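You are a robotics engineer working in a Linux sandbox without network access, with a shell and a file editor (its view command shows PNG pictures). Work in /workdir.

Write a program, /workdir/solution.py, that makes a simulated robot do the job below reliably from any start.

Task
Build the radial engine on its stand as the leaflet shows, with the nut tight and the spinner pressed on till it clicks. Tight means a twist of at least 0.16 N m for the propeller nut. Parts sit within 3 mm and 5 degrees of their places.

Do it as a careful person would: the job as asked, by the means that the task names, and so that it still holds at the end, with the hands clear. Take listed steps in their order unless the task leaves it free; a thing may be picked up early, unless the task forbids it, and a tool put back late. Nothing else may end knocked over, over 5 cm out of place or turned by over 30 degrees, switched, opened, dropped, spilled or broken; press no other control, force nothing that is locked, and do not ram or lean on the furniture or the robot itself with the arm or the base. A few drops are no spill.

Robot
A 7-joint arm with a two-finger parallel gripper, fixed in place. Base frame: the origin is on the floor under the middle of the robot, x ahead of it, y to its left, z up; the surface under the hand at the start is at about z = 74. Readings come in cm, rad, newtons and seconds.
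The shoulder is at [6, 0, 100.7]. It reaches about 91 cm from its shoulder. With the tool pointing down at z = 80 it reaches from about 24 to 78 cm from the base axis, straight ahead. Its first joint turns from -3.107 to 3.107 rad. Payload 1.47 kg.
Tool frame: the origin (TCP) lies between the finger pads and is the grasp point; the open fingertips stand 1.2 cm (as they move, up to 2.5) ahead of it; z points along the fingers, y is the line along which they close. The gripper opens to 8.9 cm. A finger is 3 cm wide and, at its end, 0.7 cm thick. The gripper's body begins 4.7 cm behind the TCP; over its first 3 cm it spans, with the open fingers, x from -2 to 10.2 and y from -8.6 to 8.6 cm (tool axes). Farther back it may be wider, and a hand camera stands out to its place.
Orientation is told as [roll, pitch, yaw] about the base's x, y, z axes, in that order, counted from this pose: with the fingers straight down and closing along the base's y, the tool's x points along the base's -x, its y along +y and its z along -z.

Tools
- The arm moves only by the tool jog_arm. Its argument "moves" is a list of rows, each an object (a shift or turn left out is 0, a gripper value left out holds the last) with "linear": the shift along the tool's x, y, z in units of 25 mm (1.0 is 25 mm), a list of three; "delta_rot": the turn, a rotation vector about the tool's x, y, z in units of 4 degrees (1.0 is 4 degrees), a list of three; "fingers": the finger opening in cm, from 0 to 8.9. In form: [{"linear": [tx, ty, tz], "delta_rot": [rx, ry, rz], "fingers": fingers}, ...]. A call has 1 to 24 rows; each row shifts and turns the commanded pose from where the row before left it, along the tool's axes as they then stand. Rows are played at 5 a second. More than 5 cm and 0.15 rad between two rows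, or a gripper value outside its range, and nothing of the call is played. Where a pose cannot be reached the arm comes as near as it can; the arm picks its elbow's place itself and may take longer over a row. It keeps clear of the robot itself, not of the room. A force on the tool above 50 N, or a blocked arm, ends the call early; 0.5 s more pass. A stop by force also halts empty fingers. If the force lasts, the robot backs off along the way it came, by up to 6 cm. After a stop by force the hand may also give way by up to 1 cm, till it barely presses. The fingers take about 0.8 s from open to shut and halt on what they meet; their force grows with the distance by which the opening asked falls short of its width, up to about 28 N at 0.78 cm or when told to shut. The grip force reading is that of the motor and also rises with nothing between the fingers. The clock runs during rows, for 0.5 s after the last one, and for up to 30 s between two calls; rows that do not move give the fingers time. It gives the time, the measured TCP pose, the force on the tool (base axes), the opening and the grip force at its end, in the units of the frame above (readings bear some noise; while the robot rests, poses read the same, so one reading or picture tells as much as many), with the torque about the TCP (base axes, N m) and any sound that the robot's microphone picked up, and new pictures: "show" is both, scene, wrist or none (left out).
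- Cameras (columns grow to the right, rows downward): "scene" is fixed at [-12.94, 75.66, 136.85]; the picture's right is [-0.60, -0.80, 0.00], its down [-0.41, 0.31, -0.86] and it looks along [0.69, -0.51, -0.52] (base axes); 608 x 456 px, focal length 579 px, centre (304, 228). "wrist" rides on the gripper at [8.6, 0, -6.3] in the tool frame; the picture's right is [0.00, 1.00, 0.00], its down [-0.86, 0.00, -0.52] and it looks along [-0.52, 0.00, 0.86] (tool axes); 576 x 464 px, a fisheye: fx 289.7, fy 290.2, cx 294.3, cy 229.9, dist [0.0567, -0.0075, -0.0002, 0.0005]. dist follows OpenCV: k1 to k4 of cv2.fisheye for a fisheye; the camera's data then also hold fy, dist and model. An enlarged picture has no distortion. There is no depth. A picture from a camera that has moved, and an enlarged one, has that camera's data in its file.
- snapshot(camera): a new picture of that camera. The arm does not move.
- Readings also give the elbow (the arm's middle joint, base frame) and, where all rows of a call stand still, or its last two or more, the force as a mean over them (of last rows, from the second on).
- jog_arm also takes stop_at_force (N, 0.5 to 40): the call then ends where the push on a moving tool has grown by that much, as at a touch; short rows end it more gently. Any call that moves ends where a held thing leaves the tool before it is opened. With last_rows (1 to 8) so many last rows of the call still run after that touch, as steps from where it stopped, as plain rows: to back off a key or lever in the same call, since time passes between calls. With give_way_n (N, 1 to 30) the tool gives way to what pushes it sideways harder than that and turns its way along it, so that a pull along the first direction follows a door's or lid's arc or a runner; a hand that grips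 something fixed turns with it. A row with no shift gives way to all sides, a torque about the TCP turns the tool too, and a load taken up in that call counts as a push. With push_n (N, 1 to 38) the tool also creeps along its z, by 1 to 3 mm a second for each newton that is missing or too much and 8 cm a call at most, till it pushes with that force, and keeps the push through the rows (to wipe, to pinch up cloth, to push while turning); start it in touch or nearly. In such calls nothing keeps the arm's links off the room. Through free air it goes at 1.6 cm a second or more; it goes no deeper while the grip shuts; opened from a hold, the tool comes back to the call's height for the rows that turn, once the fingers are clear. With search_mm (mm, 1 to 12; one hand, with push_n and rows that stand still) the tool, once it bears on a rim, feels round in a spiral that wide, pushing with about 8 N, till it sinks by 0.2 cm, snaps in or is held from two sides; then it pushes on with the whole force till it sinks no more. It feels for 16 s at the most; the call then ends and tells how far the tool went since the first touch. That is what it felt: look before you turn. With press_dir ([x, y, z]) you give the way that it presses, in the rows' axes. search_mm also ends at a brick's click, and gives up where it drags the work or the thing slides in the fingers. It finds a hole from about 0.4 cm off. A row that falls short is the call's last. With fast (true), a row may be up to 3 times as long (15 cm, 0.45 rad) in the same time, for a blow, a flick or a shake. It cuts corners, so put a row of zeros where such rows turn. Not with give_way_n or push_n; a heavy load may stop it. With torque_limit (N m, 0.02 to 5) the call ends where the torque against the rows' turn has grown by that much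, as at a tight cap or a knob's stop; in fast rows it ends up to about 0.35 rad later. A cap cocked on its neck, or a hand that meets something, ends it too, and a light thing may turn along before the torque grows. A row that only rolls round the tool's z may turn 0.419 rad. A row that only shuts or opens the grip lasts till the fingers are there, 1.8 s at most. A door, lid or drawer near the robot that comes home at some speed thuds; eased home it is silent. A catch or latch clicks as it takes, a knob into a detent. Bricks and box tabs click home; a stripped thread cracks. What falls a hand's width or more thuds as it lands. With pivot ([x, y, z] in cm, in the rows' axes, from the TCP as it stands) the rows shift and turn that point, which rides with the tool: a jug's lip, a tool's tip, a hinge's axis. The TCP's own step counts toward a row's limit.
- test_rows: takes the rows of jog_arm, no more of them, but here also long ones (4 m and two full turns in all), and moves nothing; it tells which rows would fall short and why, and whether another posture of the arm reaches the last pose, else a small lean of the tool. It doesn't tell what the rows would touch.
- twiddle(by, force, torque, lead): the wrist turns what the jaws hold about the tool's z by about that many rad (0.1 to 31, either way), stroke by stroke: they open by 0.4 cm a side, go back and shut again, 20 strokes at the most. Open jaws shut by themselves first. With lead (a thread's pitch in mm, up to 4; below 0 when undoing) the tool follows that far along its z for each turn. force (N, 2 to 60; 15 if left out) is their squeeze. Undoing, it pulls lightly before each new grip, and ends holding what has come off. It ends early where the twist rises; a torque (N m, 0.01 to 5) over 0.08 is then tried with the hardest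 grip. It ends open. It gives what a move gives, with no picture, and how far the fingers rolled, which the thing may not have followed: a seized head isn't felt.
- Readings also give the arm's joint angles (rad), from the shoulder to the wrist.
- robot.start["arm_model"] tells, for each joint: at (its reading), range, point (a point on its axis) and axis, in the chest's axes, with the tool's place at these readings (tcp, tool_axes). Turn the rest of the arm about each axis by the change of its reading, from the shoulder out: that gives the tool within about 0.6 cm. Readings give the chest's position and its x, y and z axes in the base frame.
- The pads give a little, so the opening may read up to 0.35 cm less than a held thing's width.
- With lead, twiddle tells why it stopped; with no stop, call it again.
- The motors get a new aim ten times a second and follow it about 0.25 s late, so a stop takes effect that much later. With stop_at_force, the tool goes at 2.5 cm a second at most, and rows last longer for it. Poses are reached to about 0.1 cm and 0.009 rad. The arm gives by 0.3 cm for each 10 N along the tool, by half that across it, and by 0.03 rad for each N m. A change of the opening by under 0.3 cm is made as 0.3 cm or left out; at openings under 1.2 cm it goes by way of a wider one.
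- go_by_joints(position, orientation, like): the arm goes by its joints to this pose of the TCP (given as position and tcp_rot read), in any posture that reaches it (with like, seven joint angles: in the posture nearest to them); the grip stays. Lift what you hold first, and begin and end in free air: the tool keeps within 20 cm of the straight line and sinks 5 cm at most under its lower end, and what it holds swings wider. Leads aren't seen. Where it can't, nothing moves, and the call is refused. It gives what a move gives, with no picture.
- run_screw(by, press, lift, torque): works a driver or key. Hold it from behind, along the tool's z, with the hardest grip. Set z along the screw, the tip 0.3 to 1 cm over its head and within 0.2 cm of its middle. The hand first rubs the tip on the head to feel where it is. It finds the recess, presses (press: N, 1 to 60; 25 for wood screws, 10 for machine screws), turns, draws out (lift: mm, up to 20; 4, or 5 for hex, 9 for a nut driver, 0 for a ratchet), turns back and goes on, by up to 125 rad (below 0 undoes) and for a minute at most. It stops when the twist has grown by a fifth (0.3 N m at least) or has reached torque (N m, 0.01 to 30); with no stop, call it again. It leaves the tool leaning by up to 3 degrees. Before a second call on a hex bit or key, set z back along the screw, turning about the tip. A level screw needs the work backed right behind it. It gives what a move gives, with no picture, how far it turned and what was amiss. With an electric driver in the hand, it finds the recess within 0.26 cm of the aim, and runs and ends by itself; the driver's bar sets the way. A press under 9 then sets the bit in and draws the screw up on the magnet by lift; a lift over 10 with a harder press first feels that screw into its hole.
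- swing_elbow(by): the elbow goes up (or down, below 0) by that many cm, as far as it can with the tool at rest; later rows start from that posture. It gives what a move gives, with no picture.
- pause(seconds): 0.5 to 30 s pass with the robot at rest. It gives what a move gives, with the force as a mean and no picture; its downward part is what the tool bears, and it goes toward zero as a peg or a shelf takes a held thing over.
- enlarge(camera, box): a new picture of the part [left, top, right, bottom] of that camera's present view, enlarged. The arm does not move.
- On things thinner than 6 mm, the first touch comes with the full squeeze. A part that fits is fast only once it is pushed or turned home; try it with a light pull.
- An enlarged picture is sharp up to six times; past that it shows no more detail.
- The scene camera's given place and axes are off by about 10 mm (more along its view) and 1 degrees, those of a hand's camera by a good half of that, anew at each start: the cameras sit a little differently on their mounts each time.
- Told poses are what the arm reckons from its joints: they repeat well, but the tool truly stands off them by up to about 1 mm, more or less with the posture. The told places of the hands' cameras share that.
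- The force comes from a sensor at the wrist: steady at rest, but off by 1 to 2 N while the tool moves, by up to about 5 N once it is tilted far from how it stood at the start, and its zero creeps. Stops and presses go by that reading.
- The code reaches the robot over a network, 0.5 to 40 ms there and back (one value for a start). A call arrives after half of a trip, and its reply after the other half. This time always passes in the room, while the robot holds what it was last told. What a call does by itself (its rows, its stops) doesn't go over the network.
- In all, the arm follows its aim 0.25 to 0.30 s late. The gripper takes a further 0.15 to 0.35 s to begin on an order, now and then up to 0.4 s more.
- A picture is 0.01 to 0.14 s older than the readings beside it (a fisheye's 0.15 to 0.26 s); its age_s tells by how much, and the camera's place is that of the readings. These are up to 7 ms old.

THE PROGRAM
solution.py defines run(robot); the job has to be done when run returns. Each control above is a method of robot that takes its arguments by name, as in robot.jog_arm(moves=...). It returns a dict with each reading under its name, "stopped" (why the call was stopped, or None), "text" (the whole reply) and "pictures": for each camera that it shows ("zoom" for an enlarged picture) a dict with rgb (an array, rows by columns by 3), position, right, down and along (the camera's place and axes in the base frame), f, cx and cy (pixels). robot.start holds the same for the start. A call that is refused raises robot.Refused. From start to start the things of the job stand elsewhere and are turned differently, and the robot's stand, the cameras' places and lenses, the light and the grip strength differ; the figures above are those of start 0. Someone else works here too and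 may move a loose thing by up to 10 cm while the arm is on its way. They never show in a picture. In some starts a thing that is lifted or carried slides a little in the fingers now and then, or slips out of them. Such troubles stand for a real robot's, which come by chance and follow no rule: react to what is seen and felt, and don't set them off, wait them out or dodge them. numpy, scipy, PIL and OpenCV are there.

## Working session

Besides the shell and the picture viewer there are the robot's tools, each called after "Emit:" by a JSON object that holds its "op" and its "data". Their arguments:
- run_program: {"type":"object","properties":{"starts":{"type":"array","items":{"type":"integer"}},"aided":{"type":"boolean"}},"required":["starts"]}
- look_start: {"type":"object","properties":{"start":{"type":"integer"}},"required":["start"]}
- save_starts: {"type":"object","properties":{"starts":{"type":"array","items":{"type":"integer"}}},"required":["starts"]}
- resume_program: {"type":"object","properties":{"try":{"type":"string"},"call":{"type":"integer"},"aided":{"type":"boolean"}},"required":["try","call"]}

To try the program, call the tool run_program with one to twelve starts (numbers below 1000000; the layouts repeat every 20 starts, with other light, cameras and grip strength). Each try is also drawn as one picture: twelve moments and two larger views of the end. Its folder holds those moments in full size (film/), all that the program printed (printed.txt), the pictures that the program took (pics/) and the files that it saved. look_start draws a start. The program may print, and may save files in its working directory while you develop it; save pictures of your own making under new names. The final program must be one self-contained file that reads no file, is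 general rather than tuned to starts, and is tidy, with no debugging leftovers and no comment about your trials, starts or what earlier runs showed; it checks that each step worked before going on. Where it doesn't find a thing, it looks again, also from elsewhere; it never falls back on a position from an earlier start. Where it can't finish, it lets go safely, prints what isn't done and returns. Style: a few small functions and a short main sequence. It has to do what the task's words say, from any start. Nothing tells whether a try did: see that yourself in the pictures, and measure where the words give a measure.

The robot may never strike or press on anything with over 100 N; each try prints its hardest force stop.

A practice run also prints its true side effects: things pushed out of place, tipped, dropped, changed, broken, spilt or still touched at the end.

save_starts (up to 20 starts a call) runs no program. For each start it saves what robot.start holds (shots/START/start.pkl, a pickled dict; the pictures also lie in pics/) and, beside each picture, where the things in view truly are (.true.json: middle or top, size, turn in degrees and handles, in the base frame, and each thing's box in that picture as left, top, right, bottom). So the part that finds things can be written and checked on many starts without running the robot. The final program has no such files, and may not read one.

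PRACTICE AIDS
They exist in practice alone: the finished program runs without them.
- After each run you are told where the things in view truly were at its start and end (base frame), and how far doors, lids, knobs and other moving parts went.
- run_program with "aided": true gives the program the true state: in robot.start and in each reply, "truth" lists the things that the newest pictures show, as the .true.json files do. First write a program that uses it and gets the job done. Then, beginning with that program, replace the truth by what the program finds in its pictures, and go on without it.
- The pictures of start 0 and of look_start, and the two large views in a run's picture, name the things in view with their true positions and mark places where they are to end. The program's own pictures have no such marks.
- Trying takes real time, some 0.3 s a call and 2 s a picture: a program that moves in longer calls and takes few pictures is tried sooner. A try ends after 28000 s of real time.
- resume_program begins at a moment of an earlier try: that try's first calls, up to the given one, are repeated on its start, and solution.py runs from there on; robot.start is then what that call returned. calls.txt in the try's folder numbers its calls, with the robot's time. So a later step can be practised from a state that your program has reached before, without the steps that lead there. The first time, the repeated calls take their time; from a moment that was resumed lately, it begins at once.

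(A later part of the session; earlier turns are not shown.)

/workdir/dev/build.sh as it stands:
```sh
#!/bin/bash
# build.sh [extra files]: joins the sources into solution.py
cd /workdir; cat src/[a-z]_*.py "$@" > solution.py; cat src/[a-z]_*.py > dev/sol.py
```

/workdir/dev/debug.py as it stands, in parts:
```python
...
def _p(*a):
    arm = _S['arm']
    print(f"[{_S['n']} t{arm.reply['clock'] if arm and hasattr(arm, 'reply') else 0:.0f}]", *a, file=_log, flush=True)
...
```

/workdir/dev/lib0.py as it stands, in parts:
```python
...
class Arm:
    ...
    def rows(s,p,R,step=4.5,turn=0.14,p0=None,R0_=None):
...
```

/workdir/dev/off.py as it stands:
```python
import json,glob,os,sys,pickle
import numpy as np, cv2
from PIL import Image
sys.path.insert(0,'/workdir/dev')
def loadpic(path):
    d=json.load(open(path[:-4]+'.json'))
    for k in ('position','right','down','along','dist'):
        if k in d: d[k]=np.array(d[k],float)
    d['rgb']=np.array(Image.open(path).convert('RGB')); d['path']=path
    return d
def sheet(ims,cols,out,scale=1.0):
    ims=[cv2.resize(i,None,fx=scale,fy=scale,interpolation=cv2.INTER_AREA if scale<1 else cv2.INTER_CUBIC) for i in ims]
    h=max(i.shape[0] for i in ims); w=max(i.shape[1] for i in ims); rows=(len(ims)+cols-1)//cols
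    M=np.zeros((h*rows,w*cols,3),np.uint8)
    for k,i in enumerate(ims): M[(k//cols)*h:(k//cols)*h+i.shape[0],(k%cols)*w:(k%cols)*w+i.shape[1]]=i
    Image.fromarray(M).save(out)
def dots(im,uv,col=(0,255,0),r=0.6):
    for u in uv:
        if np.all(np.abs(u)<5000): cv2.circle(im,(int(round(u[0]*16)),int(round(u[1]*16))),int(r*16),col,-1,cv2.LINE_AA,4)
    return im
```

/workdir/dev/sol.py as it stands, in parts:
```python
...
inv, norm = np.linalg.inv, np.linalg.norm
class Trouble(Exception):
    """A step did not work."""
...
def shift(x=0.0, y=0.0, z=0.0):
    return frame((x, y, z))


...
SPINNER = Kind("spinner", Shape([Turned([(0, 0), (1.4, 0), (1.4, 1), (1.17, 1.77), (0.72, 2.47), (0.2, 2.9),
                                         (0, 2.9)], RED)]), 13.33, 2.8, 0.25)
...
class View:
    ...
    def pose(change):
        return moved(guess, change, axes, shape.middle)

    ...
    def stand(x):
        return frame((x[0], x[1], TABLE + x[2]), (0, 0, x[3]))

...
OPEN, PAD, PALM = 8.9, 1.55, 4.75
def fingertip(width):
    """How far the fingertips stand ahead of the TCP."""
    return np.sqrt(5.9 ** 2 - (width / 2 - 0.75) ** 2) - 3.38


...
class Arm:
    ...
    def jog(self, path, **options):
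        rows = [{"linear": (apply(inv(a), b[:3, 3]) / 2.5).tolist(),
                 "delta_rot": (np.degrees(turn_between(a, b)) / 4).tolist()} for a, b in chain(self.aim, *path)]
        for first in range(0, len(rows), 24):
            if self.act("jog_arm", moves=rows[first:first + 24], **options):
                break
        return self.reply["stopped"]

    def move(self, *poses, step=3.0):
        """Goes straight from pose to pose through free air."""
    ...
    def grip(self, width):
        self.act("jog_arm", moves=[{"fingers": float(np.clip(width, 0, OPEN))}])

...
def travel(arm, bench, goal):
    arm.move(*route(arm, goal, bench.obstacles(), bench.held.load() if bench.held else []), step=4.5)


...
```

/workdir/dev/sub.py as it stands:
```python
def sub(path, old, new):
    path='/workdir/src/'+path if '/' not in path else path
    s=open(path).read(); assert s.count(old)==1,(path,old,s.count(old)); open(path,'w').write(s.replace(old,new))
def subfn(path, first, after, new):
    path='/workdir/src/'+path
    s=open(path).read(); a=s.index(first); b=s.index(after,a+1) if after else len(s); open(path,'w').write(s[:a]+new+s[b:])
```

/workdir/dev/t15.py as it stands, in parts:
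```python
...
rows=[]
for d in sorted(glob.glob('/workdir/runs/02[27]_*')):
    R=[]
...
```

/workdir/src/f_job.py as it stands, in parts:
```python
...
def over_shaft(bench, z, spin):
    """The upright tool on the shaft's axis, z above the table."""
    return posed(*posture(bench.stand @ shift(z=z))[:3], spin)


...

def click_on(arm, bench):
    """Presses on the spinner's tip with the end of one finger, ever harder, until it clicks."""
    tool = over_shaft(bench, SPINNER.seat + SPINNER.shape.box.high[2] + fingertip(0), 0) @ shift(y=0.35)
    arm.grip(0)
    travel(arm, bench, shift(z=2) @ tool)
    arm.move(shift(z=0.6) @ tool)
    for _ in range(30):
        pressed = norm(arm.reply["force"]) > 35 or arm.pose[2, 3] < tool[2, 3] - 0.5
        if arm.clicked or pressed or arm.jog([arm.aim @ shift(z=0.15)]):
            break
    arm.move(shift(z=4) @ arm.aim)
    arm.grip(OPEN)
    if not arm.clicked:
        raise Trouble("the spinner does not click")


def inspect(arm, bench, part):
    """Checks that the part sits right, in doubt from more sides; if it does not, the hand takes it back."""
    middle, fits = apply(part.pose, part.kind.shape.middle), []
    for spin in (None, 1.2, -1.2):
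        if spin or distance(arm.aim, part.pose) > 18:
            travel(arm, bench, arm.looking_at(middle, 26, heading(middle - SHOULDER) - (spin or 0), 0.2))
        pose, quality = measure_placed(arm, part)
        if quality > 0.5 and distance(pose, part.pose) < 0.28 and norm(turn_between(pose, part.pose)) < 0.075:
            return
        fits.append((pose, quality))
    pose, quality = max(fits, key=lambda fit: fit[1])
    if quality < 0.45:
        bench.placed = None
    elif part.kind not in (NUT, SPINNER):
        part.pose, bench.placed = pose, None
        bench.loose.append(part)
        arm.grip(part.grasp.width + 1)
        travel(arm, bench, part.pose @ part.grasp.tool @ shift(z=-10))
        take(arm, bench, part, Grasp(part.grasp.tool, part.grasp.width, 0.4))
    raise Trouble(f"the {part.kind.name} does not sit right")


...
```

```bash
cd /workdir/dev; python3 - <<'E'
from sub import *
subfn('f_job.py','def click_on(','def inspect(','''def click_on(arm, bench):
    """Presses on the spinner's tip with the end of one finger until it clicks.

    The loose spinner leans where the finger drifts, so the finger is steered along the shaft's axis,
    and round it once the push is firm.
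    """
    tool = over_shaft(bench, SPINNER.seat + SPINNER.shape.box.high[2] + fingertip(0), 0) @ shift(y=0.35)
    arm.grip(0)
    travel(arm, bench, shift(z=2) @ tool)
    arm.move(shift(z=0.6) @ tool)
    for step in range(40):
        firm = norm(arm.reply["force"]) > 28
        aside = (tool - arm.pose)[:2, 3] + 0.15 * firm * np.array([np.cos(0.7 * step), np.sin(0.7 * step)])
        if arm.clicked or arm.pose[2, 3] < tool[2, 3] - 0.5 or arm.jog([shift(*0.7 * aside, 0.15 * (firm - 1)) @ arm.aim]):
            break
    arm.move(shift(z=4) @ arm.aim)
    arm.grip(OPEN)
    if not arm.clicked:
        raise Trouble("the spinner does not click")


''')
E
cd ..; cat >> dev/debug.py <<'E'
_co = click_on
def click_on(arm, bench):
    j = arm.jog; rows = []
    def jj(path, **o):
        r = j(path, **o)
        if len(path) == 1: rows.append(f"{arm.pose[:3, 3] - bench.stand[:3, 3]}{np.round(arm.reply['force'])}")
        return r
    arm.jog = jj
    try: return _co(arm, bench)
    finally: del arm.jog; _p('  PRESS', len(rows), *rows[:1], '..', *rows[-3:])
E
bash dev/build.sh dev/debug.py
```

```text
(no output)
```

Emit:
{"op": "run_program", "data": {"starts": [42,44,45,46,47,48,49,50,51,52,53,54], "aided": true}}

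```text
start 42: the program ran to its end; ended at 1149 s after 590 calls; force stops 0; side effects: none; picture: runs/041_start42/film.png
truly, at the start (base frame, cm): exhaust ring middle [57.3, 9.5, 74.7], turned -89.0 degrees; cam gear middle [38.7, -17.9, 75.7], turned -90.0 degrees; nose case middle [60.8, -19.0, 75.5], turned 32.0 degrees; ignition ring middle [61.2, -1.8, 74.5], turned -88.0 degrees; drive washer middle [48.6, -12.9, 74.5], turned -17.0 degrees; two-blade propeller middle [62.6, 55.5, 74.6], turned 9.0 degrees; pressure washer middle [47.9, -6.8, 74.4], turned 170.0 degrees; engine cylinder middle [63.8, 20.0, 75.2], turned -149.0 degrees; engine cylinder middle [64.5, 39.7, 75.2], turned -54.0 degrees; engine cylinder middle [43.7, 51.1, 75.2], turned 105.0 degrees; engine cylinder middle [41.8, 61.5, 75.2], turned -30.0 degrees; engine cylinder middle [53.4, 37.1, 75.2], turned 141.0 degrees; engine cylinder middle [40.0, 42.2, 75.2], turned 180.0 degrees; engine cylinder middle [52.8, 67.9, 75.2], turned 32.0 degrees; propeller nut middle [38.8, 20.0, 74.5], turned -105.0 degrees; spinner middle [38.7, 14.3, 75.4], turned -153.0 degrees
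truly, at the end (base frame, cm): exhaust ring middle [52.0, 25.1, 76.3], turned -53.0 degrees; nose case middle [52.0, 25.0, 81.5], turned 75.0 degrees; ignition ring middle [52.0, 25.0, 81.3], turned -59.0 degrees; drive washer middle [52.0, 25.0, 83.5], turned 28.0 degrees; two-blade propeller middle [52.0, 25.0, 84.6], turned 90.0 degrees; pressure washer middle [52.0, 25.0, 85.7], turned -160.0 degrees; engine cylinder middle [55.6, 20.5, 78.7], turned -51.0 degrees; engine cylinder middle [46.8, 27.5, 78.7], turned 154.0 degrees; engine cylinder middle [57.8, 25.0, 78.7], turned 0.0 degrees; engine cylinder middle [50.7, 19.4, 78.7], turned -103.0 degrees; engine cylinder middle [50.7, 30.7, 78.7], turned 103.0 degrees; engine cylinder middle [55.6, 29.6, 78.7], turned 51.0 degrees; engine cylinder middle [46.8, 22.5, 78.7], turned -154.0 degrees; propeller nut middle [52.0, 25.0, 86.7], turned -105.0 degrees; spinner middle [52.0, 25.0, 88.8], turned -153.0 degrees; crankcase stand middle [52.0, 25.0, 81.1], turned -90.0 degrees
Trouble: the cam gear was missed
The engine is built.

start 44: the program ran to its end; ended at 1386 s after 692 calls; force stops 0; side effects: none; picture: runs/041_start44/film.png
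truly, at the start (base frame, cm): exhaust ring middle [75.5, -19.1, 74.7], turned -158.0 degrees; cam gear middle [51.9, 4.7, 75.7], turned 44.0 degrees; nose case middle [57.7, -9.5, 75.5], turned -110.0 degrees; ignition ring middle [62.4, 2.5, 74.5], turned 105.0 degrees; drive washer middle [54.4, 30.1, 74.5], turned 162.0 degrees; two-blade propeller middle [70.9, 43.1, 74.6], turned -92.0 degrees; pressure washer middle [66.4, -6.9, 74.4], turned 121.0 degrees; engine cylinder middle [46.2, 26.0, 75.2], turned -68.0 degrees; engine cylinder middle [60.1, 37.4, 75.2], turned 119.0 degrees; engine cylinder middle [51.7, 49.0, 75.2], turned 63.0 degrees; engine cylinder middle [48.5, 39.3, 75.2], turned -120.0 degrees; engine cylinder middle [65.8, 34.8, 75.2], turned -88.0 degrees; engine cylinder middle [53.5, 62.9, 75.2], turned -115.0 degrees; engine cylinder middle [63.6, 54.2, 75.2], turned 132.0 degrees; propeller nut middle [45.4, -7.3, 74.5], turned 176.0 degrees; spinner middle [48.4, -15.1, 75.4], turned 172.0 degrees
truly, at the end (base frame, cm): exhaust ring middle [62.0, 20.0, 76.3], turned -117.0 degrees; nose case middle [62.0, 20.0, 81.5], turned -78.0 degrees; ignition ring middle [62.0, 20.0, 81.3], turned 120.0 degrees; drive washer middle [62.0, 20.0, 83.5], turned 147.0 degrees; two-blade propeller middle [62.0, 20.0, 84.6], turned -90.0 degrees; pressure washer middle [62.0, 20.0, 85.7], turned 151.0 degrees; engine cylinder middle [65.6, 15.5, 78.7], turned -51.0 degrees; engine cylinder middle [60.7, 25.6, 78.7], turned 103.0 degrees; engine cylinder middle [65.6, 24.6, 78.7], turned 52.0 degrees; engine cylinder middle [60.7, 14.4, 78.7], turned -103.0 degrees; engine cylinder middle [67.8, 20.0, 78.7], turned 0.0 degrees; engine cylinder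 middle [56.8, 17.5, 78.7], turned -154.0 degrees; engine cylinder middle [56.8, 22.5, 78.7], turned 154.0 degrees; propeller nut middle [62.0, 20.0, 86.7], turned -154.0 degrees; spinner middle [62.0, 20.0, 88.8], turned -143.0 degrees; crankcase stand middle [62.0, 20.0, 81.1], turned -90.0 degrees
Trouble: the fingers met something on the way to the cylinder
Trouble: the cylinder has slid in the fingers
Trouble: stopped in row 6: the held thing left the tool; the commanded pose is now the measured one
The engine is built.

start 45: the program ran to its end; ended at 1256 s after 631 calls; force stops 0; side effects: none; picture: runs/041_start45/film.png
truly, at the start (base frame, cm): exhaust ring middle [53.5, -3.1, 74.7], turned -88.0 degrees; cam gear middle [40.3, 19.9, 75.7], turned -17.0 degrees; nose case middle [45.6, -16.6, 75.5], turned -105.0 degrees; ignition ring middle [67.0, -12.2, 74.5], turned -106.0 degrees; drive washer middle [40.8, 2.4, 74.5], turned 57.0 degrees; two-blade propeller middle [61.5, 56.7, 74.6], turned 89.0 degrees; pressure washer middle [66.8, 4.1, 74.4], turned 137.0 degrees; engine cylinder middle [55.8, 40.4, 75.2], turned 115.0 degrees; engine cylinder middle [79.0, 42.7, 75.2], turned 108.0 degrees; engine cylinder middle [67.4, 26.0, 75.2], turned 52.0 degrees; engine cylinder middle [46.0, 45.0, 75.2], turned -129.0 degrees; engine cylinder middle [39.9, 31.6, 75.2], turned -170.0 degrees; engine cylinder middle [43.0, 58.2, 75.2], turned 158.0 degrees; engine cylinder middle [54.5, 56.1, 75.2], turned 23.0 degrees; propeller nut middle [45.3, 7.8, 74.5], turned 30.0 degrees; spinner middle [55.6, 8.5, 75.4], turned 146.0 degrees
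truly, at the end (base frame, cm): exhaust ring middle [52.0, 20.0, 76.3], turned -49.0 degrees; nose case middle [52.0, 20.0, 81.5], turned -60.0 degrees; ignition ring middle [52.0, 20.0, 81.3], turned -76.0 degrees; drive washer middle [52.0, 20.0, 83.5], turned 72.0 degrees; two-blade propeller middle [52.0, 20.0, 84.6], turned 90.0 degrees; pressure washer middle [52.0, 20.0, 85.7], turned 150.0 degrees; engine cylinder middle [57.8, 20.0, 78.7], turned 0.0 degrees; engine cylinder middle [46.8, 22.5, 78.7], turned 154.0 degrees; engine cylinder middle [55.6, 24.5, 78.7], turned 51.0 degrees; engine cylinder middle [55.6, 15.5, 78.7], turned -51.0 degrees; engine cylinder middle [50.7, 25.7, 78.7], turned 103.0 degrees; engine cylinder middle [46.8, 17.5, 78.7], turned -154.0 degrees; engine cylinder middle [50.7, 14.4, 78.7], turned -103.0 degrees; propeller nut middle [52.0, 20.0, 86.7], turned -27.0 degrees; spinner middle [52.0, 20.0, 88.8], turned 161.0 degrees; crankcase stand middle [52.0, 20.0, 81.1], turned -90.0 degrees
Trouble: the fingers met something on the way to the exhaust ring
Trouble: stopped in row 7: the held thing left the tool; the commanded pose is now the measured one
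The engine is built.

start 46: the program ran to its end; ended at 1112 s after 557 calls; force stops 0; side effects: none; picture: runs/041_start46/film.png
truly, at the start (base frame, cm): exhaust ring middle [61.1, -8.1, 74.7], turned 0.0 degrees; cam gear middle [60.6, 21.9, 75.7], turned 169.0 degrees; nose case middle [47.1, -10.8, 75.5], turned -46.0 degrees; ignition ring middle [77.6, -24.3, 74.5], turned 134.0 degrees; drive washer middle [55.0, -24.6, 74.5], turned -137.0 degrees; two-blade propeller middle [66.9, 34.7, 74.6], turned -93.0 degrees; pressure washer middle [54.4, -31.4, 74.4], turned 92.0 degrees; engine cylinder middle [45.2, 11.5, 75.2], turned -95.0 degrees; engine cylinder middle [53.2, 22.6, 75.2], turned -176.0 degrees; engine cylinder middle [46.4, 35.1, 75.2], turned -167.0 degrees; engine cylinder middle [49.2, 49.0, 75.2], turned 84.0 degrees; engine cylinder middle [55.6, 27.6, 75.2], turned 168.0 degrees; engine cylinder middle [77.3, 40.2, 75.2], turned -116.0 degrees; engine cylinder middle [42.2, 50.5, 75.2], turned 49.0 degrees; propeller nut middle [73.2, -1.7, 74.5], turned 163.0 degrees; spinner middle [48.7, -20.4, 75.4], turned -157.0 degrees
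truly, at the end (base frame, cm): exhaust ring middle [57.0, 10.0, 76.3], turned 18.0 degrees; nose case middle [57.0, 10.0, 81.5], turned -17.0 degrees; ignition ring middle [57.0, 10.1, 81.3], turned 163.0 degrees; drive washer middle [57.0, 10.0, 83.5], turned -93.0 degrees; two-blade propeller middle [57.0, 10.0, 84.6], turned -90.0 degrees; pressure washer middle [57.0, 10.0, 85.7], turned 136.0 degrees; engine cylinder middle [55.7, 4.4, 78.7], turned -103.0 degrees; engine cylinder middle [55.7, 15.6, 78.7], turned 103.0 degrees; engine cylinder middle [51.8, 12.5, 78.7], turned 154.0 degrees; engine cylinder middle [62.8, 10.0, 78.7], turned 0.0 degrees; engine cylinder middle [60.6, 14.5, 78.7], turned 51.0 degrees; engine cylinder middle [60.6, 5.5, 78.7], turned -51.0 degrees; engine cylinder middle [51.8, 7.5, 78.7], turned -154.0 degrees; propeller nut middle [57.0, 10.0, 86.7], turned -122.0 degrees; spinner middle [57.0, 10.0, 88.8], turned -127.0 degrees; crankcase stand middle [57.0, 10.0, 81.1], turned -90.0 degrees
Trouble: the cam gear was missed
The engine is built.

start 47: the program ran to its end; ended at 1040 s after 533 calls; force stops 0; side effects: none; picture: runs/041_start47/film.png
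truly, at the start (base frame, cm): exhaust ring middle [61.5, 29.4, 74.7], turned -126.0 degrees; cam gear middle [31.2, 31.3, 75.7], turned 65.0 degrees; nose case middle [51.0, 47.2, 75.5], turned 28.0 degrees; ignition ring middle [65.0, 10.0, 74.5], turned -80.0 degrees; drive washer middle [57.7, 42.6, 74.5], turned 131.0 degrees; two-blade propeller middle [23.2, 75.8, 74.6], turned 130.0 degrees; pressure washer middle [79.7, 33.0, 74.4], turned -78.0 degrees; engine cylinder middle [23.1, 57.2, 75.2], turned 68.0 degrees; engine cylinder middle [2.6, 62.2, 75.2], turned 129.0 degrees; engine cylinder middle [16.9, 70.3, 75.2], turned 117.0 degrees; engine cylinder middle [21.7, 40.3, 75.2], turned -40.0 degrees; engine cylinder middle [13.6, 50.0, 75.2], turned -123.0 degrees; engine cylinder middle [32.0, 56.5, 75.2], turned 62.0 degrees; engine cylinder middle [39.6, 63.2, 75.2], turned -56.0 degrees; propeller nut middle [44.1, 26.4, 74.5], turned 91.0 degrees; spinner middle [49.3, 23.9, 75.4], turned 73.0 degrees
truly, at the end (base frame, cm): exhaust ring middle [36.7, 43.8, 76.3], turned -85.0 degrees; nose case middle [36.8, 43.9, 81.5], turned 44.0 degrees; ignition ring middle [36.8, 43.8, 81.3], turned -36.0 degrees; drive washer middle [36.8, 43.8, 83.5], turned 147.0 degrees; two-blade propeller middle [36.8, 43.8, 84.6], turned 135.0 degrees; pressure washer middle [36.8, 43.9, 85.7], turned -47.0 degrees; engine cylinder middle [36.1, 49.6, 78.7], turned 96.0 degrees; engine cylinder middle [34.8, 38.4, 78.7], turned -109.0 degrees; engine cylinder middle [31.3, 41.9, 78.7], turned -161.0 degrees; engine cylinder middle [39.8, 38.9, 78.7], turned -58.0 degrees; engine cylinder middle [31.9, 46.9, 78.7], turned 148.0 degrees; engine cylinder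 middle [40.8, 47.9, 78.7], turned 45.0 degrees; engine cylinder middle [42.5, 43.2, 78.7], turned -6.0 degrees; propeller nut middle [36.8, 43.8, 86.7], turned 105.0 degrees; spinner middle [36.8, 43.8, 88.8], turned 103.0 degrees; crankcase stand middle [36.8, 43.8, 81.1], turned -45.0 degrees
The engine is built.

start 48: the program ran to its end; ended at 1164 s after 594 calls; force stops 0; side effects: none; picture: runs/041_start48/film.png
truly, at the start (base frame, cm): exhaust ring middle [44.0, -30.8, 74.7], turned -138.0 degrees; cam gear middle [60.7, -28.8, 75.7], turned 113.0 degrees; nose case middle [37.0, -49.6, 75.5], turned 168.0 degrees; ignition ring middle [24.5, -29.0, 74.5], turned -11.0 degrees; drive washer middle [42.6, -16.4, 74.5], turned 53.0 degrees; two-blade propeller middle [83.2, -5.3, 74.6], turned 153.0 degrees; pressure washer middle [14.2, -40.5, 74.4], turned 95.0 degrees; engine cylinder middle [76.6, -17.6, 75.2], turned -44.0 degrees; engine cylinder middle [57.0, -6.0, 75.2], turned -172.0 degrees; engine cylinder middle [44.8, -8.4, 75.2], turned -76.0 degrees; engine cylinder middle [64.4, -1.8, 75.2], turned -111.0 degrees; engine cylinder middle [72.3, 13.1, 75.2], turned -153.0 degrees; engine cylinder middle [87.9, 11.3, 75.2], turned -171.0 degrees; engine cylinder middle [60.5, 7.6, 75.2], turned 56.0 degrees; propeller nut middle [27.9, -37.7, 74.5], turned -117.0 degrees; spinner middle [24.8, -48.0, 75.4], turned -173.0 degrees
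truly, at the end (base frame, cm): exhaust ring middle [54.4, -19.2, 76.3], turned -137.0 degrees; nose case middle [54.5, -19.1, 81.5], turned -160.0 degrees; ignition ring middle [54.5, -19.2, 81.3], turned 20.0 degrees; drive washer middle [54.5, -19.1, 83.5], turned 113.0 degrees; two-blade propeller middle [54.5, -19.1, 84.6], turned -135.0 degrees; pressure washer middle [54.5, -19.1, 85.7], turned 154.0 degrees; engine cylinder middle [60.2, -18.5, 78.7], turned 6.0 degrees; engine cylinder middle [53.8, -24.8, 78.7], turned -96.0 degrees; engine cylinder middle [58.5, -23.2, 78.7], turned -45.0 degrees; engine cylinder middle [49.5, -22.2, 78.7], turned -148.0 degrees; engine cylinder middle [49.0, -17.2, 78.7], turned 161.0 degrees; engine cylinder middle [52.6, -13.6, 78.7], turned 109.0 degrees; engine cylinder middle [57.5, -14.2, 78.7], turned 58.0 degrees; propeller nut middle [54.4, -19.1, 86.7], turned -71.0 degrees; spinner middle [54.4, -19.1, 88.8], turned -128.0 degrees; crankcase stand middle [54.4, -19.1, 81.1], turned -135.0 degrees
Trouble: stopped in row 11: the held thing left the tool; the commanded pose is now the measured one
The engine is built.

start 49: the program ran to its end; ended at 1248 s after 634 calls; force stops 0; side effects: none; picture: runs/041_start49/film.png
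truly, at the start (base frame, cm): exhaust ring middle [46.7, 40.1, 74.7], turned 45.0 degrees; cam gear middle [10.7, 52.2, 75.7], turned -18.0 degrees; nose case middle [42.3, 25.5, 75.5], turned 51.0 degrees; ignition ring middle [57.3, 33.4, 74.5], turned 72.0 degrees; drive washer middle [19.0, 38.0, 74.5], turned 24.0 degrees; two-blade propeller middle [26.5, 72.0, 74.6], turned -48.0 degrees; pressure washer middle [32.1, 25.7, 74.4], turned 24.0 degrees; engine cylinder middle [9.0, 61.1, 75.2], turned 43.0 degrees; engine cylinder middle [41.3, 58.6, 75.2], turned -93.0 degrees; engine cylinder middle [-0.8, 61.1, 75.2], turned 145.0 degrees; engine cylinder middle [3.8, 77.2, 75.2], turned 171.0 degrees; engine cylinder middle [20.9, 60.8, 75.2], turned -105.0 degrees; engine cylinder middle [12.2, 69.7, 75.2], turned 27.0 degrees; engine cylinder middle [16.0, 46.0, 75.2], turned -166.0 degrees; propeller nut middle [50.6, 29.7, 74.5], turned 37.0 degrees; spinner middle [48.3, 17.7, 75.4], turned -8.0 degrees
truly, at the end (base frame, cm): exhaust ring middle [29.7, 51.0, 76.3], turned 69.0 degrees; nose case middle [29.7, 50.9, 81.5], turned 82.0 degrees; ignition ring middle [29.7, 51.0, 81.3], turned 103.0 degrees; drive washer middle [29.7, 50.9, 83.5], turned 23.0 degrees; two-blade propeller middle [29.7, 50.9, 84.6], turned -45.0 degrees; pressure washer middle [29.7, 50.9, 85.7], turned 38.0 degrees; engine cylinder middle [33.8, 55.0, 78.7], turned 45.0 degrees; engine cylinder middle [35.4, 50.2, 78.7], turned -6.0 degrees; engine cylinder middle [24.2, 49.0, 78.7], turned -161.0 degrees; engine cylinder middle [27.8, 45.4, 78.7], turned -109.0 degrees; engine cylinder middle [24.8, 54.0, 78.7], turned 148.0 degrees; engine cylinder middle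 [32.8, 46.0, 78.7], turned -58.0 degrees; engine cylinder middle [29.1, 56.7, 78.7], turned 96.0 degrees; propeller nut middle [29.7, 50.9, 86.7], turned 67.0 degrees; spinner middle [29.7, 50.9, 88.8], turned 56.0 degrees; crankcase stand middle [29.7, 50.9, 81.1], turned -45.0 degrees
Trouble: the fingers met something on the way to the exhaust ring
Trouble: stopped in row 7: the held thing left the tool; the commanded pose is now the measured one
The engine is built.

start 50: the program ran to its end; ended at 1864 s after 909 calls; force stops 0; side effects: none; picture: runs/041_start50/film.png
truly, at the start (base frame, cm): exhaust ring middle [61.9, 41.3, 74.7], turned -30.0 degrees; cam gear middle [68.7, 26.7, 75.7], turned 105.0 degrees; nose case middle [78.0, 34.8, 75.5], turned 92.0 degrees; ignition ring middle [73.7, 17.0, 74.5], turned 104.0 degrees; drive washer middle [51.8, 20.7, 74.5], turned -119.0 degrees; two-blade propeller middle [38.5, 70.8, 74.6], turned 139.0 degrees; pressure washer middle [64.6, 15.9, 74.4], turned -104.0 degrees; engine cylinder middle [7.9, 69.8, 75.2], turned 137.0 degrees; engine cylinder middle [33.4, 57.7, 75.2], turned -177.0 degrees; engine cylinder middle [24.2, 72.5, 75.2], turned 96.0 degrees; engine cylinder middle [16.1, 59.8, 75.2], turned -94.0 degrees; engine cylinder middle [46.7, 30.6, 75.2], turned -103.0 degrees; engine cylinder middle [38.9, 39.4, 75.2], turned 157.0 degrees; engine cylinder middle [32.1, 66.8, 75.2], turned 25.0 degrees; propeller nut middle [47.0, 40.1, 74.5], turned 148.0 degrees; spinner middle [56.9, 30.0, 75.4], turned 48.0 degrees
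truly, at the end (base frame, cm): exhaust ring middle [43.9, 50.9, 76.3], turned -4.0 degrees; nose case middle [43.9, 50.9, 81.5], turned 75.0 degrees; ignition ring middle [43.9, 50.9, 81.3], turned 151.0 degrees; drive washer middle [43.9, 50.9, 83.5], turned -89.0 degrees; two-blade propeller middle [43.8, 50.9, 84.6], turned 134.0 degrees; pressure washer middle [43.9, 50.9, 85.7], turned -61.0 degrees; engine cylinder middle [47.9, 55.0, 78.7], turned 45.0 degrees; engine cylinder middle [39.0, 54.0, 78.7], turned 148.0 degrees; engine cylinder middle [41.9, 45.5, 78.7], turned -109.0 degrees; engine cylinder middle [38.4, 49.0, 78.7], turned -161.0 degrees; engine cylinder middle [46.9, 46.0, 78.7], turned -58.0 degrees; engine cylinder middle [43.2, 56.7, 78.7], turned 96.0 degrees; engine cylinder middle [49.6, 50.2, 78.7], turned -6.0 degrees; propeller nut middle [47.0, 40.1, 74.5], turned 148.0 degrees; spinner middle [56.9, 30.0, 75.4], turned 48.0 degrees; crankcase stand middle [43.8, 50.9, 81.1], turned -45.0 degrees
Trouble: stopped in row 8: the held thing left the tool; the commanded pose is now the measured one
Trouble: the cylinder has slid in the fingers
Trouble: stopped in row 7: the held thing left the tool; the commanded pose is now the measured one
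Trouble: no propeller nut where it was expected
Trouble: no propeller nut where it was expected
Trouble: no propeller nut where it was expected
Trouble: no propeller nut where it was expected
Trouble: no propeller nut where it was expected
Trouble: no propeller nut where it was expected
Trouble: no propeller nut where it was expected
Trouble: no propeller nut where it was expected
Not mounted: propeller nut, spinner

start 51: the program ran to its end; ended at 1024 s after 519 calls; force stops 0; side effects: none; picture: runs/041_start51/film.png
truly, at the start (base frame, cm): exhaust ring middle [66.6, 8.3, 74.7], turned -92.0 degrees; cam gear middle [45.0, 34.0, 75.7], turned -138.0 degrees; nose case middle [48.7, 2.1, 75.5], turned 6.0 degrees; ignition ring middle [65.7, -16.7, 74.5], turned -72.0 degrees; drive washer middle [41.4, 15.8, 74.5], turned -117.0 degrees; two-blade propeller middle [64.8, 49.2, 74.6], turned -97.0 degrees; pressure washer middle [57.2, 1.3, 74.4], turned -12.0 degrees; engine cylinder middle [40.4, 48.4, 75.2], turned 88.0 degrees; engine cylinder middle [51.4, 51.5, 75.2], turned 24.0 degrees; engine cylinder middle [53.0, 61.1, 75.2], turned 24.0 degrees; engine cylinder middle [42.0, 23.8, 75.2], turned -105.0 degrees; engine cylinder middle [72.2, 41.2, 75.2], turned -72.0 degrees; engine cylinder middle [44.9, 40.2, 75.2], turned 158.0 degrees; engine cylinder middle [54.7, 36.4, 75.2], turned -22.0 degrees; propeller nut middle [48.3, 15.0, 74.5], turned -178.0 degrees; spinner middle [57.9, -19.3, 75.4], turned 58.0 degrees
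truly, at the end (base frame, cm): exhaust ring middle [57.0, 25.1, 76.3], turned -65.0 degrees; nose case middle [57.0, 25.0, 81.5], turned 34.0 degrees; ignition ring middle [57.0, 25.0, 81.3], turned -26.0 degrees; drive washer middle [57.0, 25.0, 83.5], turned -118.0 degrees; two-blade propeller middle [57.0, 25.0, 84.6], turned -90.0 degrees; pressure washer middle [57.0, 25.1, 85.7], turned 18.0 degrees; engine cylinder middle [51.8, 27.5, 78.7], turned 154.0 degrees; engine cylinder middle [60.6, 29.6, 78.7], turned 51.0 degrees; engine cylinder middle [51.8, 22.5, 78.7], turned -154.0 degrees; engine cylinder middle [55.7, 19.4, 78.7], turned -103.0 degrees; engine cylinder middle [62.8, 25.0, 78.7], turned 0.0 degrees; engine cylinder middle [55.7, 30.7, 78.7], turned 103.0 degrees; engine cylinder middle [60.6, 20.5, 78.7], turned -51.0 degrees; propeller nut middle [57.0, 25.0, 86.7], turned -103.0 degrees; spinner middle [57.0, 25.0, 88.8], turned 102.0 degrees; crankcase stand middle [57.0, 25.0, 81.1], turned -90.0 degrees
The engine is built.

start 52: the program ran to its end; ended at 1106 s after 553 calls; force stops 0; side effects: none; picture: runs/041_start52/film.png
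truly, at the start (base frame, cm): exhaust ring middle [58.5, -2.2, 74.7], turned -26.0 degrees; cam gear middle [39.9, 9.7, 75.7], turned 161.0 degrees; nose case middle [51.8, -27.0, 75.5], turned -105.0 degrees; ignition ring middle [41.4, -14.8, 74.5], turned 142.0 degrees; drive washer middle [65.4, 11.2, 74.5], turned 114.0 degrees; two-blade propeller middle [66.7, 38.8, 74.6], turned -96.0 degrees; pressure washer middle [62.0, -19.4, 74.4], turned -121.0 degrees; engine cylinder middle [44.3, 2.1, 75.2], turned 149.0 degrees; engine cylinder middle [58.0, 58.0, 75.2], turned 110.0 degrees; engine cylinder middle [43.7, 38.5, 75.2], turned -156.0 degrees; engine cylinder middle [36.4, 48.0, 75.2], turned 57.0 degrees; engine cylinder middle [43.1, 25.6, 75.2], turned 173.0 degrees; engine cylinder middle [52.4, 37.3, 75.2], turned -83.0 degrees; engine cylinder middle [44.2, 53.6, 75.2], turned -74.0 degrees; propeller nut middle [58.0, -34.9, 74.5], turned 154.0 degrees; spinner middle [37.5, -0.2, 75.4], turned 15.0 degrees
truly, at the end (base frame, cm): exhaust ring middle [52.0, 15.1, 76.3], turned 24.0 degrees; nose case middle [52.0, 15.1, 81.5], turned -45.0 degrees; ignition ring middle [52.0, 15.1, 81.3], turned -173.0 degrees; drive washer middle [52.0, 15.1, 83.5], turned 115.0 degrees; two-blade propeller middle [52.0, 15.0, 84.6], turned -90.0 degrees; pressure washer middle [51.9, 15.0, 85.7], turned -90.0 degrees; engine cylinder middle [46.8, 17.5, 78.7], turned 154.0 degrees; engine cylinder middle [46.8, 12.5, 78.7], turned -154.0 degrees; engine cylinder middle [55.6, 19.6, 78.7], turned 51.0 degrees; engine cylinder middle [57.8, 15.0, 78.7], turned 0.0 degrees; engine cylinder middle [50.7, 20.7, 78.7], turned 103.0 degrees; engine cylinder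 middle [55.6, 10.5, 78.7], turned -51.0 degrees; engine cylinder middle [50.7, 9.4, 78.7], turned -103.0 degrees; propeller nut middle [52.0, 15.0, 86.7], turned -161.0 degrees; spinner middle [52.0, 15.0, 88.8], turned 30.0 degrees; crankcase stand middle [52.0, 15.0, 81.1], turned -90.0 degrees
Trouble: the exhaust ring was missed
The engine is built.

start 53: the program ran to its end; ended at 1134 s after 567 calls; force stops 0; side effects: none; picture: runs/041_start53/film.png
truly, at the start (base frame, cm): exhaust ring middle [60.6, -2.3, 74.7], turned -84.0 degrees; cam gear middle [49.8, -20.8, 75.7], turned 178.0 degrees; nose case middle [45.3, -8.3, 75.5], turned 77.0 degrees; ignition ring middle [42.6, -18.4, 74.5], turned 69.0 degrees; drive washer middle [65.5, -22.9, 74.5], turned -149.0 degrees; two-blade propeller middle [57.7, 45.6, 74.6], turned -83.0 degrees; pressure washer middle [37.2, 3.9, 74.4], turned 131.0 degrees; engine cylinder middle [41.7, 25.2, 75.2], turned 77.0 degrees; engine cylinder middle [40.6, 56.7, 75.2], turned -76.0 degrees; engine cylinder middle [37.9, 44.4, 75.2], turned -101.0 degrees; engine cylinder middle [76.1, 41.7, 75.2], turned -13.0 degrees; engine cylinder middle [63.2, 20.7, 75.2], turned 157.0 degrees; engine cylinder middle [45.7, 45.3, 75.2], turned 127.0 degrees; engine cylinder middle [50.6, 53.8, 75.2], turned 94.0 degrees; propeller nut middle [44.7, -28.1, 74.5], turned -103.0 degrees; spinner middle [56.0, -15.1, 75.4], turned -111.0 degrees
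truly, at the end (base frame, cm): exhaust ring middle [51.9, 15.0, 76.3], turned -59.0 degrees; nose case middle [52.0, 15.0, 81.5], turned 122.0 degrees; ignition ring middle [52.0, 15.0, 81.3], turned 115.0 degrees; drive washer middle [52.0, 15.1, 83.5], turned -104.0 degrees; two-blade propeller middle [52.0, 15.0, 84.6], turned -90.0 degrees; pressure washer middle [52.0, 15.0, 85.7], turned 144.0 degrees; engine cylinder middle [55.6, 19.6, 78.7], turned 51.0 degrees; engine cylinder middle [46.8, 12.5, 78.7], turned -154.0 degrees; engine cylinder middle [55.6, 10.5, 78.7], turned -51.0 degrees; engine cylinder middle [50.7, 9.4, 78.7], turned -103.0 degrees; engine cylinder middle [50.7, 20.7, 78.7], turned 103.0 degrees; engine cylinder middle [57.8, 15.0, 78.7], turned 0.0 degrees; engine cylinder middle [46.8, 17.5, 78.7], turned 154.0 degrees; propeller nut middle [52.0, 15.0, 86.7], turned -44.0 degrees; spinner middle [52.0, 15.0, 88.8], turned -80.0 degrees; crankcase stand middle [52.0, 15.0, 81.1], turned -90.0 degrees
Trouble: the cylinder has slid in the fingers
The engine is built.

start 54: the program ran to its end; ended at 1243 s after 623 calls; force stops 0; side effects: none; picture: runs/041_start54/film.png
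truly, at the start (base frame, cm): exhaust ring middle [72.3, -10.8, 74.7], turned -167.0 degrees; cam gear middle [73.2, 12.4, 75.7], turned 44.0 degrees; nose case middle [49.6, 11.1, 75.5], turned 5.0 degrees; ignition ring middle [64.5, -25.2, 74.5], turned 128.0 degrees; drive washer middle [54.1, -20.9, 74.5], turned -111.0 degrees; two-blade propeller middle [68.0, 43.0, 74.6], turned 89.0 degrees; pressure washer middle [51.8, -6.5, 74.4], turned 123.0 degrees; engine cylinder middle [71.4, 24.2, 75.2], turned 122.0 degrees; engine cylinder middle [51.8, 40.7, 75.2], turned 115.0 degrees; engine cylinder middle [49.9, 56.8, 75.2], turned -91.0 degrees; engine cylinder middle [52.7, 23.1, 75.2], turned -63.0 degrees; engine cylinder middle [46.0, 20.9, 75.2], turned -87.0 degrees; engine cylinder middle [77.2, 26.0, 75.2], turned 89.0 degrees; engine cylinder middle [61.0, 24.6, 75.2], turned 86.0 degrees; propeller nut middle [58.6, -36.0, 74.5], turned -128.0 degrees; spinner middle [52.0, -11.6, 75.4], turned 1.0 degrees
truly, at the end (base frame, cm): exhaust ring middle [62.0, 10.0, 76.3], turned -140.0 degrees; nose case middle [62.0, 10.0, 81.5], turned 1.0 degrees; ignition ring middle [62.0, 10.0, 81.3], turned 158.0 degrees; drive washer middle [62.0, 10.0, 83.5], turned -82.0 degrees; two-blade propeller middle [62.0, 10.0, 84.6], turned 90.0 degrees; pressure washer middle [62.0, 10.0, 85.7], turned 138.0 degrees; engine cylinder middle [60.7, 15.7, 78.7], turned 103.0 degrees; engine cylinder middle [56.8, 12.5, 78.7], turned 154.0 degrees; engine cylinder middle [56.8, 7.5, 78.7], turned -154.0 degrees; engine cylinder middle [65.6, 5.5, 78.7], turned -51.0 degrees; engine cylinder middle [60.7, 4.4, 78.7], turned -103.0 degrees; engine cylinder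 middle [67.8, 10.1, 78.7], turned 0.0 degrees; engine cylinder middle [65.6, 14.6, 78.7], turned 51.0 degrees; propeller nut middle [62.0, 10.0, 86.7], turned -67.0 degrees; spinner middle [62.0, 10.0, 88.8], turned 31.0 degrees; crankcase stand middle [62.0, 10.0, 81.1], turned -90.0 degrees
Trouble: the cam gear was missed
Trouble: no cam gear where it was expected
The engine is built.
```

```bash
cd /workdir; grep -E "find_parts|TROUBLE|CHECKPOINT|fit propeller nut" runs/041_start50/log.txt | sed 's/ post \[.*//' | cut -c1-420 | tail -62; grep -h PRESS runs/041_*/log.txt | cut -c1-250
```

```text
[32 t60] find_parts (5.7s) exhaust rin[62.  41.4] propeller[38.5 70.8] nose case[77.7 34.5] ignition ri[73.8 17.1] cylinder[33.8 57.7] cylinder[32.4 66.9] cylinder[39.1 39.5] cylinder[16.5 60.2] cylinder[24.5 72.8] cylinder[47.5 30.7] cylinder[ 8.1 69.9] spinner[57.1 30.2] pressure wa[64.7 15.9] cam gear[68.9 26.7] propeller n[47.2 40.3] drive washe[52.  20.9]
[32 t60] CHECKPOINT exhaust ring
[58 t119] CHECKPOINT cam gear
[86 t164] CHECKPOINT cylinder
[112 t205] CHECKPOINT cylinder
[137 t242] CHECKPOINT cylinder
[177 t305] CHECKPOINT cylinder
[202 t342] CHECKPOINT cylinder
[213 t361] enter TROUBLE stopped in row 8: the held thing left the tool; the commanded pose is now the measured one
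[249 t427] find_parts (5.4s) propeller[38.5 70.8] nose case[77.6 34.7] ignition ri[73.8 17.1] cylinder[24.3 59.8] cylinder[24.3 72.7] cylinder[ 7.9 70. ] spinner[57.  30.3] pressure wa[64.6 16.1] propeller n[47.2 40.3] drive washe[52.  20.9]
[249 t427] CHECKPOINT cylinder
[275 t491] CHECKPOINT cylinder
[318 t560] CHECKPOINT cylinder
[346 t608] enter TROUBLE the cylinder has slid in the fingers
[389 t694] find_parts (5.1s) propeller[38.5 70.8] nose case[77.9 34.7] ignition ri[73.8 17.1] cylinder[31.4 54.2] spinner[57.1 30.2] pressure wa[64.9 16.1] propeller n[47.2 40.3] drive washe[52.  20.9]
[389 t694] CHECKPOINT cylinder
[415 t764] CHECKPOINT nose case
[455 t830] CHECKPOINT ignition ring
[466 t851] enter TROUBLE stopped in row 7: the held thing left the tool; the commanded pose is now the measured one
[502 t914] find_parts (4.1s) propeller[38.5 70.8] ignition ri[68.1 24.7] spinner[57.1 30.2] pressure wa[64.7 15.9] propeller n[47.2 40.3] drive washe[52.  20.9]
[502 t914] CHECKPOINT ignition ring
[527 t986] CHECKPOINT drive washer
[553 t1028] CHECKPOINT propeller
[594 t1090] CHECKPOINT pressure washer
[620 t1132] CHECKPOINT propeller nut
[624 t1140]   fit propeller nut q=0.28 d=[-0.13  0.02  0.  ] r(deg)=[ 0.  0. -0.] err [0.03 0.2  0.05] yaw 0.0 truetilt 0
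[624 t1140] install TROUBLE no propeller nut where it was expected
[660 t1205] find_parts (0.9s) spinner[57. 30.] propeller n[55.8 45.6]
[660 t1205] CHECKPOINT propeller nut
[665 t1244]   fit propeller nut q=0.11 d=[-1.23  2.43  0.  ] r(deg)=[-0.  0.  0.] err [7.52 7.9  0.05] yaw 0.0 truetilt 0
[665 t1244] install TROUBLE no propeller nut where it was expected
[700 t1307] find_parts (0.9s) spinner[57.1 30.2] propeller n[36.  62.8]
[700 t1307] CHECKPOINT propeller nut
[704 t1343]   fit propeller nut q=0.09 d=[-2.07 -0.52  0.  ] r(deg)=[ 0. -0.  0.] err [-13.09  22.21   0.05] yaw 0.0 truetilt 0
[704 t1343] install TROUBLE no propeller nut where it was expected
[739 t1406] find_parts (0.9s) spinner[57.1 30.2] propeller n[39.5 60.7]
[739 t1406] CHECKPOINT propeller nut
[744 t1445]   fit propeller nut q=0.23 d=[ 2.21 -2.41 -0.  ] r(deg)=[ 0. -0. -0.] err [-5.26 18.23  0.05] yaw 0.0 truetilt 0
[744 t1445] install TROUBLE no propeller nut where it was expected
[779 t1510] find_parts (0.9s) spinner[57.1 30.2] propeller n[37.7 64.8]
[779 t1510] CHECKPOINT propeller nut
[784 t1548]   fit propeller nut q=0.07 d=[-1.38  1.45  0.  ] r(deg)=[ 0. -0.  0.] err [-10.72  26.18   0.05] yaw 0.0 truetilt 0
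[784 t1548] install TROUBLE no propeller nut where it was expected
[819 t1612] find_parts (0.8s) spinner[57.1 30.2] propeller n[47.2 40.3]
[819 t1612] CHECKPOINT propeller nut
[824 t1650]   fit propeller nut q=0.27 d=[-0.87  0.14  0.  ] r(deg)=[ 0. -0.  0.] err [-0.71  0.33  0.05] yaw 0.0 truetilt 0
[824 t1650] install TROUBLE no propeller nut where it was expected
[860 t1716] find_parts (0.9s) spinner[57.1 30.2] propeller n[54.5 44. ]
[860 t1716] CHECKPOINT propeller nut
[865 t1756]   fit propeller nut q=0.14 d=[-3.27  0.43 -0.  ] r(deg)=[-0.  0.  0.] err [4.23 4.34 0.05] yaw 0.0 truetilt 0
[865 t1756] install TROUBLE no propeller nut where it was expected
[900 t1818] find_parts (1.0s) spinner[57. 30.] propeller n[39.4 62.9]
[900 t1818] CHECKPOINT propeller nut
[904 t1855]   fit propeller nut q=0.10 d=[ 2.17 -2.63 -0.  ] r(deg)=[-0.  0.  0.] err [-5.45 20.13  0.05] yaw 0.0 truetilt 0
[904 t1855] install TROUBLE no propeller nut where it was expected
[587 t1143]   PRESS 11 [ 0.19 -0.31 19.12][1. 1. 0.] .. [ 0.23 -0.28 18.79][-0. -0. 13.] [ 0.23 -0.25 18.79][-0. -0. 14.] [ 0.16 -0.3  18.71][-1. -1. 17.]
[689 t1380]   PRESS 12 [ 0.12 -0.34 19.17][-1. -1. -0.] .. [ 0.16 -0.31 18.83][-2. -1. 13.] [ 0.21 -0.3  18.8 ][-2. -1. 15.] [ 0.05 -0.37 18.75][-3. -2. 17.]
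[628 t1250]   PRESS 12 [ 0.1  -0.3  19.16][ 1. -0.  0.] .. [ 0.2  -0.3  18.82][-0. -1. 15.] [ 0.22 -0.32 18.82][ 0. -1. 16.] [ 0.12 -0.35 18.71][-1. -2. 19.]
[554 t1107]   PRESS 11 [ 0.05 -0.39 19.15][0. 0. 0.] .. [ 0.13 -0.32 18.81][-2. -0. 13.] [ 0.16 -0.33 18.79][-2. -0. 14.] [ 0.   -0.35 18.72][-2. -0. 16.]
[530 t1034]   PRESS 11 [ 0.29 -0.18 19.2 ][-0.  0. -1.] .. [ 0.31 -0.17 18.76][-2. -1. 12.] [ 0.33 -0.19 18.73][-2. -1. 13.] [ 0.31 -0.13 18.68][-2. -2. 15.]
[591 t1158]   PRESS 12 [-0.12 -0.31 19.11][-0.  0. -0.] .. [-0.06 -0.34 18.77][-1.  1. 14.] [-0.05 -0.39 18.76][-1.  1. 15.] [-0.13 -0.36 18.73][-2.  1. 17.]
[631 t1242]   PRESS 13 [ 0.3  -0.14 19.19][-1.  0. -1.] .. [ 0.34 -0.03 18.75][-1. -1. 13.] [ 0.31 -0.06 18.75][-0. -0. 14.] [ 0.35 -0.19 18.7 ][-1. -1. 16.]
[516 t1019]   PRESS 12 [ 0.17 -0.3  19.13][-0. -0.  1.] .. [ 0.2  -0.28 18.78][-1. -0. 14.] [ 0.23 -0.21 18.75][-1. -0. 15.] [ 0.16 -0.31 18.69][-3. -1. 17.]
[550 t1101]   PRESS 11 [ 0.11 -0.33 19.2 ][ 0. -0.  0.] .. [ 0.17 -0.29 18.75][-1. -1. 13.] [ 0.18 -0.34 18.74][-1. -0. 15.] [ 0.09 -0.32 18.7 ][-2. -1. 16.]
[564 t1128]   PRESS 10 [ 0.11 -0.36 19.16][ 0. -0.  0.] .. [ 0.2  -0.29 18.82][-2. -1. 12.] [ 0.17 -0.32 18.83][-1. -1. 13.] [ 0.14 -0.3  18.76][-2. -1. 14.]
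[620 t1237]   PRESS 12 [ 0.04 -0.37 19.19][ 1. -0.  0.] .. [ 0.1  -0.36 18.83][-1. -1. 14.] [ 0.14 -0.37 18.8 ][-0. -1. 16.] [ 0.08 -0.36 18.73][-2. -2. 17.]
```

```bash
cd /workdir; cat dev/show.py; cat dev/fits.py; ls runs/041_start50/pics | tail -70 | grep png | tr '\n' ' '; sed -i "s/02\[27\]_\*/041_*/" dev/t15.py; cd dev; python3 t15.py 2>/dev/null | tail -26
```

```text
from fits import *
ims=[]
for a in sys.argv[1:]:
    run,sel=a.split(':'); R=records(run)
    for s in sel.split(','):
        ims+=[draw(r) for r in R if (str(r['pic'])==s if s.isdigit() else s in r['name'])]
ims=ims[:12]; n=len(ims)
sheet(ims,min(n,3 if n<=6 else 4),'/workdir/v/a.png',0.9 if n<=6 else 0.65)
from off import *
from sol import *
np.set_printoptions(suppress=True,linewidth=200,precision=2)
SH={k.name:k.shape for k in ORDER}; SH['stand']=STAND
def records(run):
    d=glob.glob(f'/workdir/runs/{run}*')[0]; out=[]
    with open(d+'/fits.pkl','rb') as f:
        while True:
            try: r=pickle.load(f)
            except EOFError: break
            r['dir']=d; out.append(r)
    pics=sorted(glob.glob(d+'/pics/*zoom.png'),key=lambda p:int(os.path.basename(p).split('_')[0]))
    keys=sorted({r['pic'] for r in out}); pics=pics[-len(keys):] if len(pics)>=len(keys) else pics
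    every=sorted(glob.glob(d+'/pics/*.png'),key=lambda p:int(os.path.basename(p).split('_')[0])); every=[p for p in every if not os.path.basename(p).startswith('000_')]
    off=len(every)-max(r.get('npic',0) for r in out) if out and 'npic' in out[0] and 'restore(robot, ' in open(d+'/solution.py').read().split('def run(robot)')[-1] else 0
    for r in out: r['path']=every[r['npic']-1+off] if 'npic' in r else pics[keys.index(r['pic'])]
    return out
def view_of(r): return View(loadpic(r['path']),r['mount'])
def scr(r): return [b.at(r['tool']) for b in fingers(r['width'])]
def draw(r,pose=None,v=None,label=''):
    v=v or view_of(r); pose=r['pose'] if pose is None else pose; sh=SH[r['name']]
    P,_=sh.edges(pose,v.eye,scr(r)); im=dots(v.rgb.copy(),v.project(apply(pose,P)),r=1.0)
    cv2.putText(im,f"{r['pic']} {r['name']} {r['q']:.2f} {label}",(5,20),0,0.6,(255,0,0),2); return im
if __name__=='__main__':
    R=records(sys.argv[1]); sel=sys.argv[2:]
    if sel and sel[0].isdigit(): R=[r for r in R if str(r['pic']) in sel]
    elif sel: R=[r for r in R if any(s in r['name'] for s in sel)]
    R=R[-12:]; n=len(R)
    sheet([draw(r) for r in R],min(n,3 if n<=6 else 4),'/workdir/v/a.png',0.9 if n<=6 else 0.7)
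840_zoom.png 846_zoom.png 854_wrist.png 857_wrist.png 860_wrist.png 863_wrist.png 866_wrist.png 869_wrist.png 872_zoom.png 875_zoom.png 878_zoom.png 881_zoom.png 887_zoom.png 896_wrist.png 899_wrist.png 902_wrist.png 905_wrist.png 908_wrist.png 911_wrist.png 914_zoom.png 917_zoom.png 920_zoom.png 923_zoom.png 929_zoom.png 937_wrist.png 940_wrist.png 943_wrist.png 946_wrist.png 949_wrist.png 952_wrist.png 955_zoom.png 958_zoom.png 961_zoom.png 964_zoom.png 969_zoom.png 84 placed foot mean [-0.02  0.01] [0.05 0.02]
0 76 shift [0. 0.] [0. 0.] foot [-0.03  0.01] [0.05 0.02] first 0.0 swing -0.96
1 5 shift [ 0.03 -0.  ] [0.03 0.05] foot [-0.01  0.  ] [0.06 0.03] first 0.57 swing -0.21
2 1 shift [0.06 0.05] [0. 0.] foot [-0.04  0.06] [0. 0.] first 0.74 swing -0.49
3 2 shift [ 0.04 -0.01] [0.02 0.03] foot [ 0.03 -0.01] [0.04 0.01] first 0.64 swing -2.45
42 [0 0 1 0 0 0 0] 0.04 -0.05 0.01
44 [0 0 0 0 0 3 1] 0.07 -0.03 -0.05
45 [0 0 0 0 0 0 0] 0.0 0.0 -0.04
46 [0 0 0 1 0 0 0] -0.0 -0.04 -0.0
47 [0 0 0 0 0 0 0] 0.0 0.0 0.0
48 [0 0 0 0 0 3 0] 0.02 0.02 -0.0
49 [0 0 0 0 0 0 0] 0.0 0.0 -0.06
50 [0 0 0 0 1 2 0] 0.1 0.04 -0.01
51 [0 0 0 0 0 0 0] 0.0 0.0 -0.04
52 [0 0 0 0 0 0 0] 0.0 0.0 -0.02
53 [0 0 0 0 0 0 0] 0.0 0.0 -0.03
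54 [0 0 0 0 0 0 1] 0.08 0.09 -0.05
-3.2 6 0.33 [ 0.02 -0.03]
-2.4 8 0.25 [ 0.05 -0.04]
-1.6 12 0.0 [nan nan]
-0.8 12 0.0 [nan nan]
-0.0 12 0.0 [nan nan]
0.8 12 0.0 [nan nan]
1.6 12 0.0 [nan nan]
2.4 10 0.4 [0.04 0.04]
```

```bash
cd /workdir/dev; python3 show.py 041_start50:624,824 041_start51:"propeller nut"
```

```text
(no output)
```

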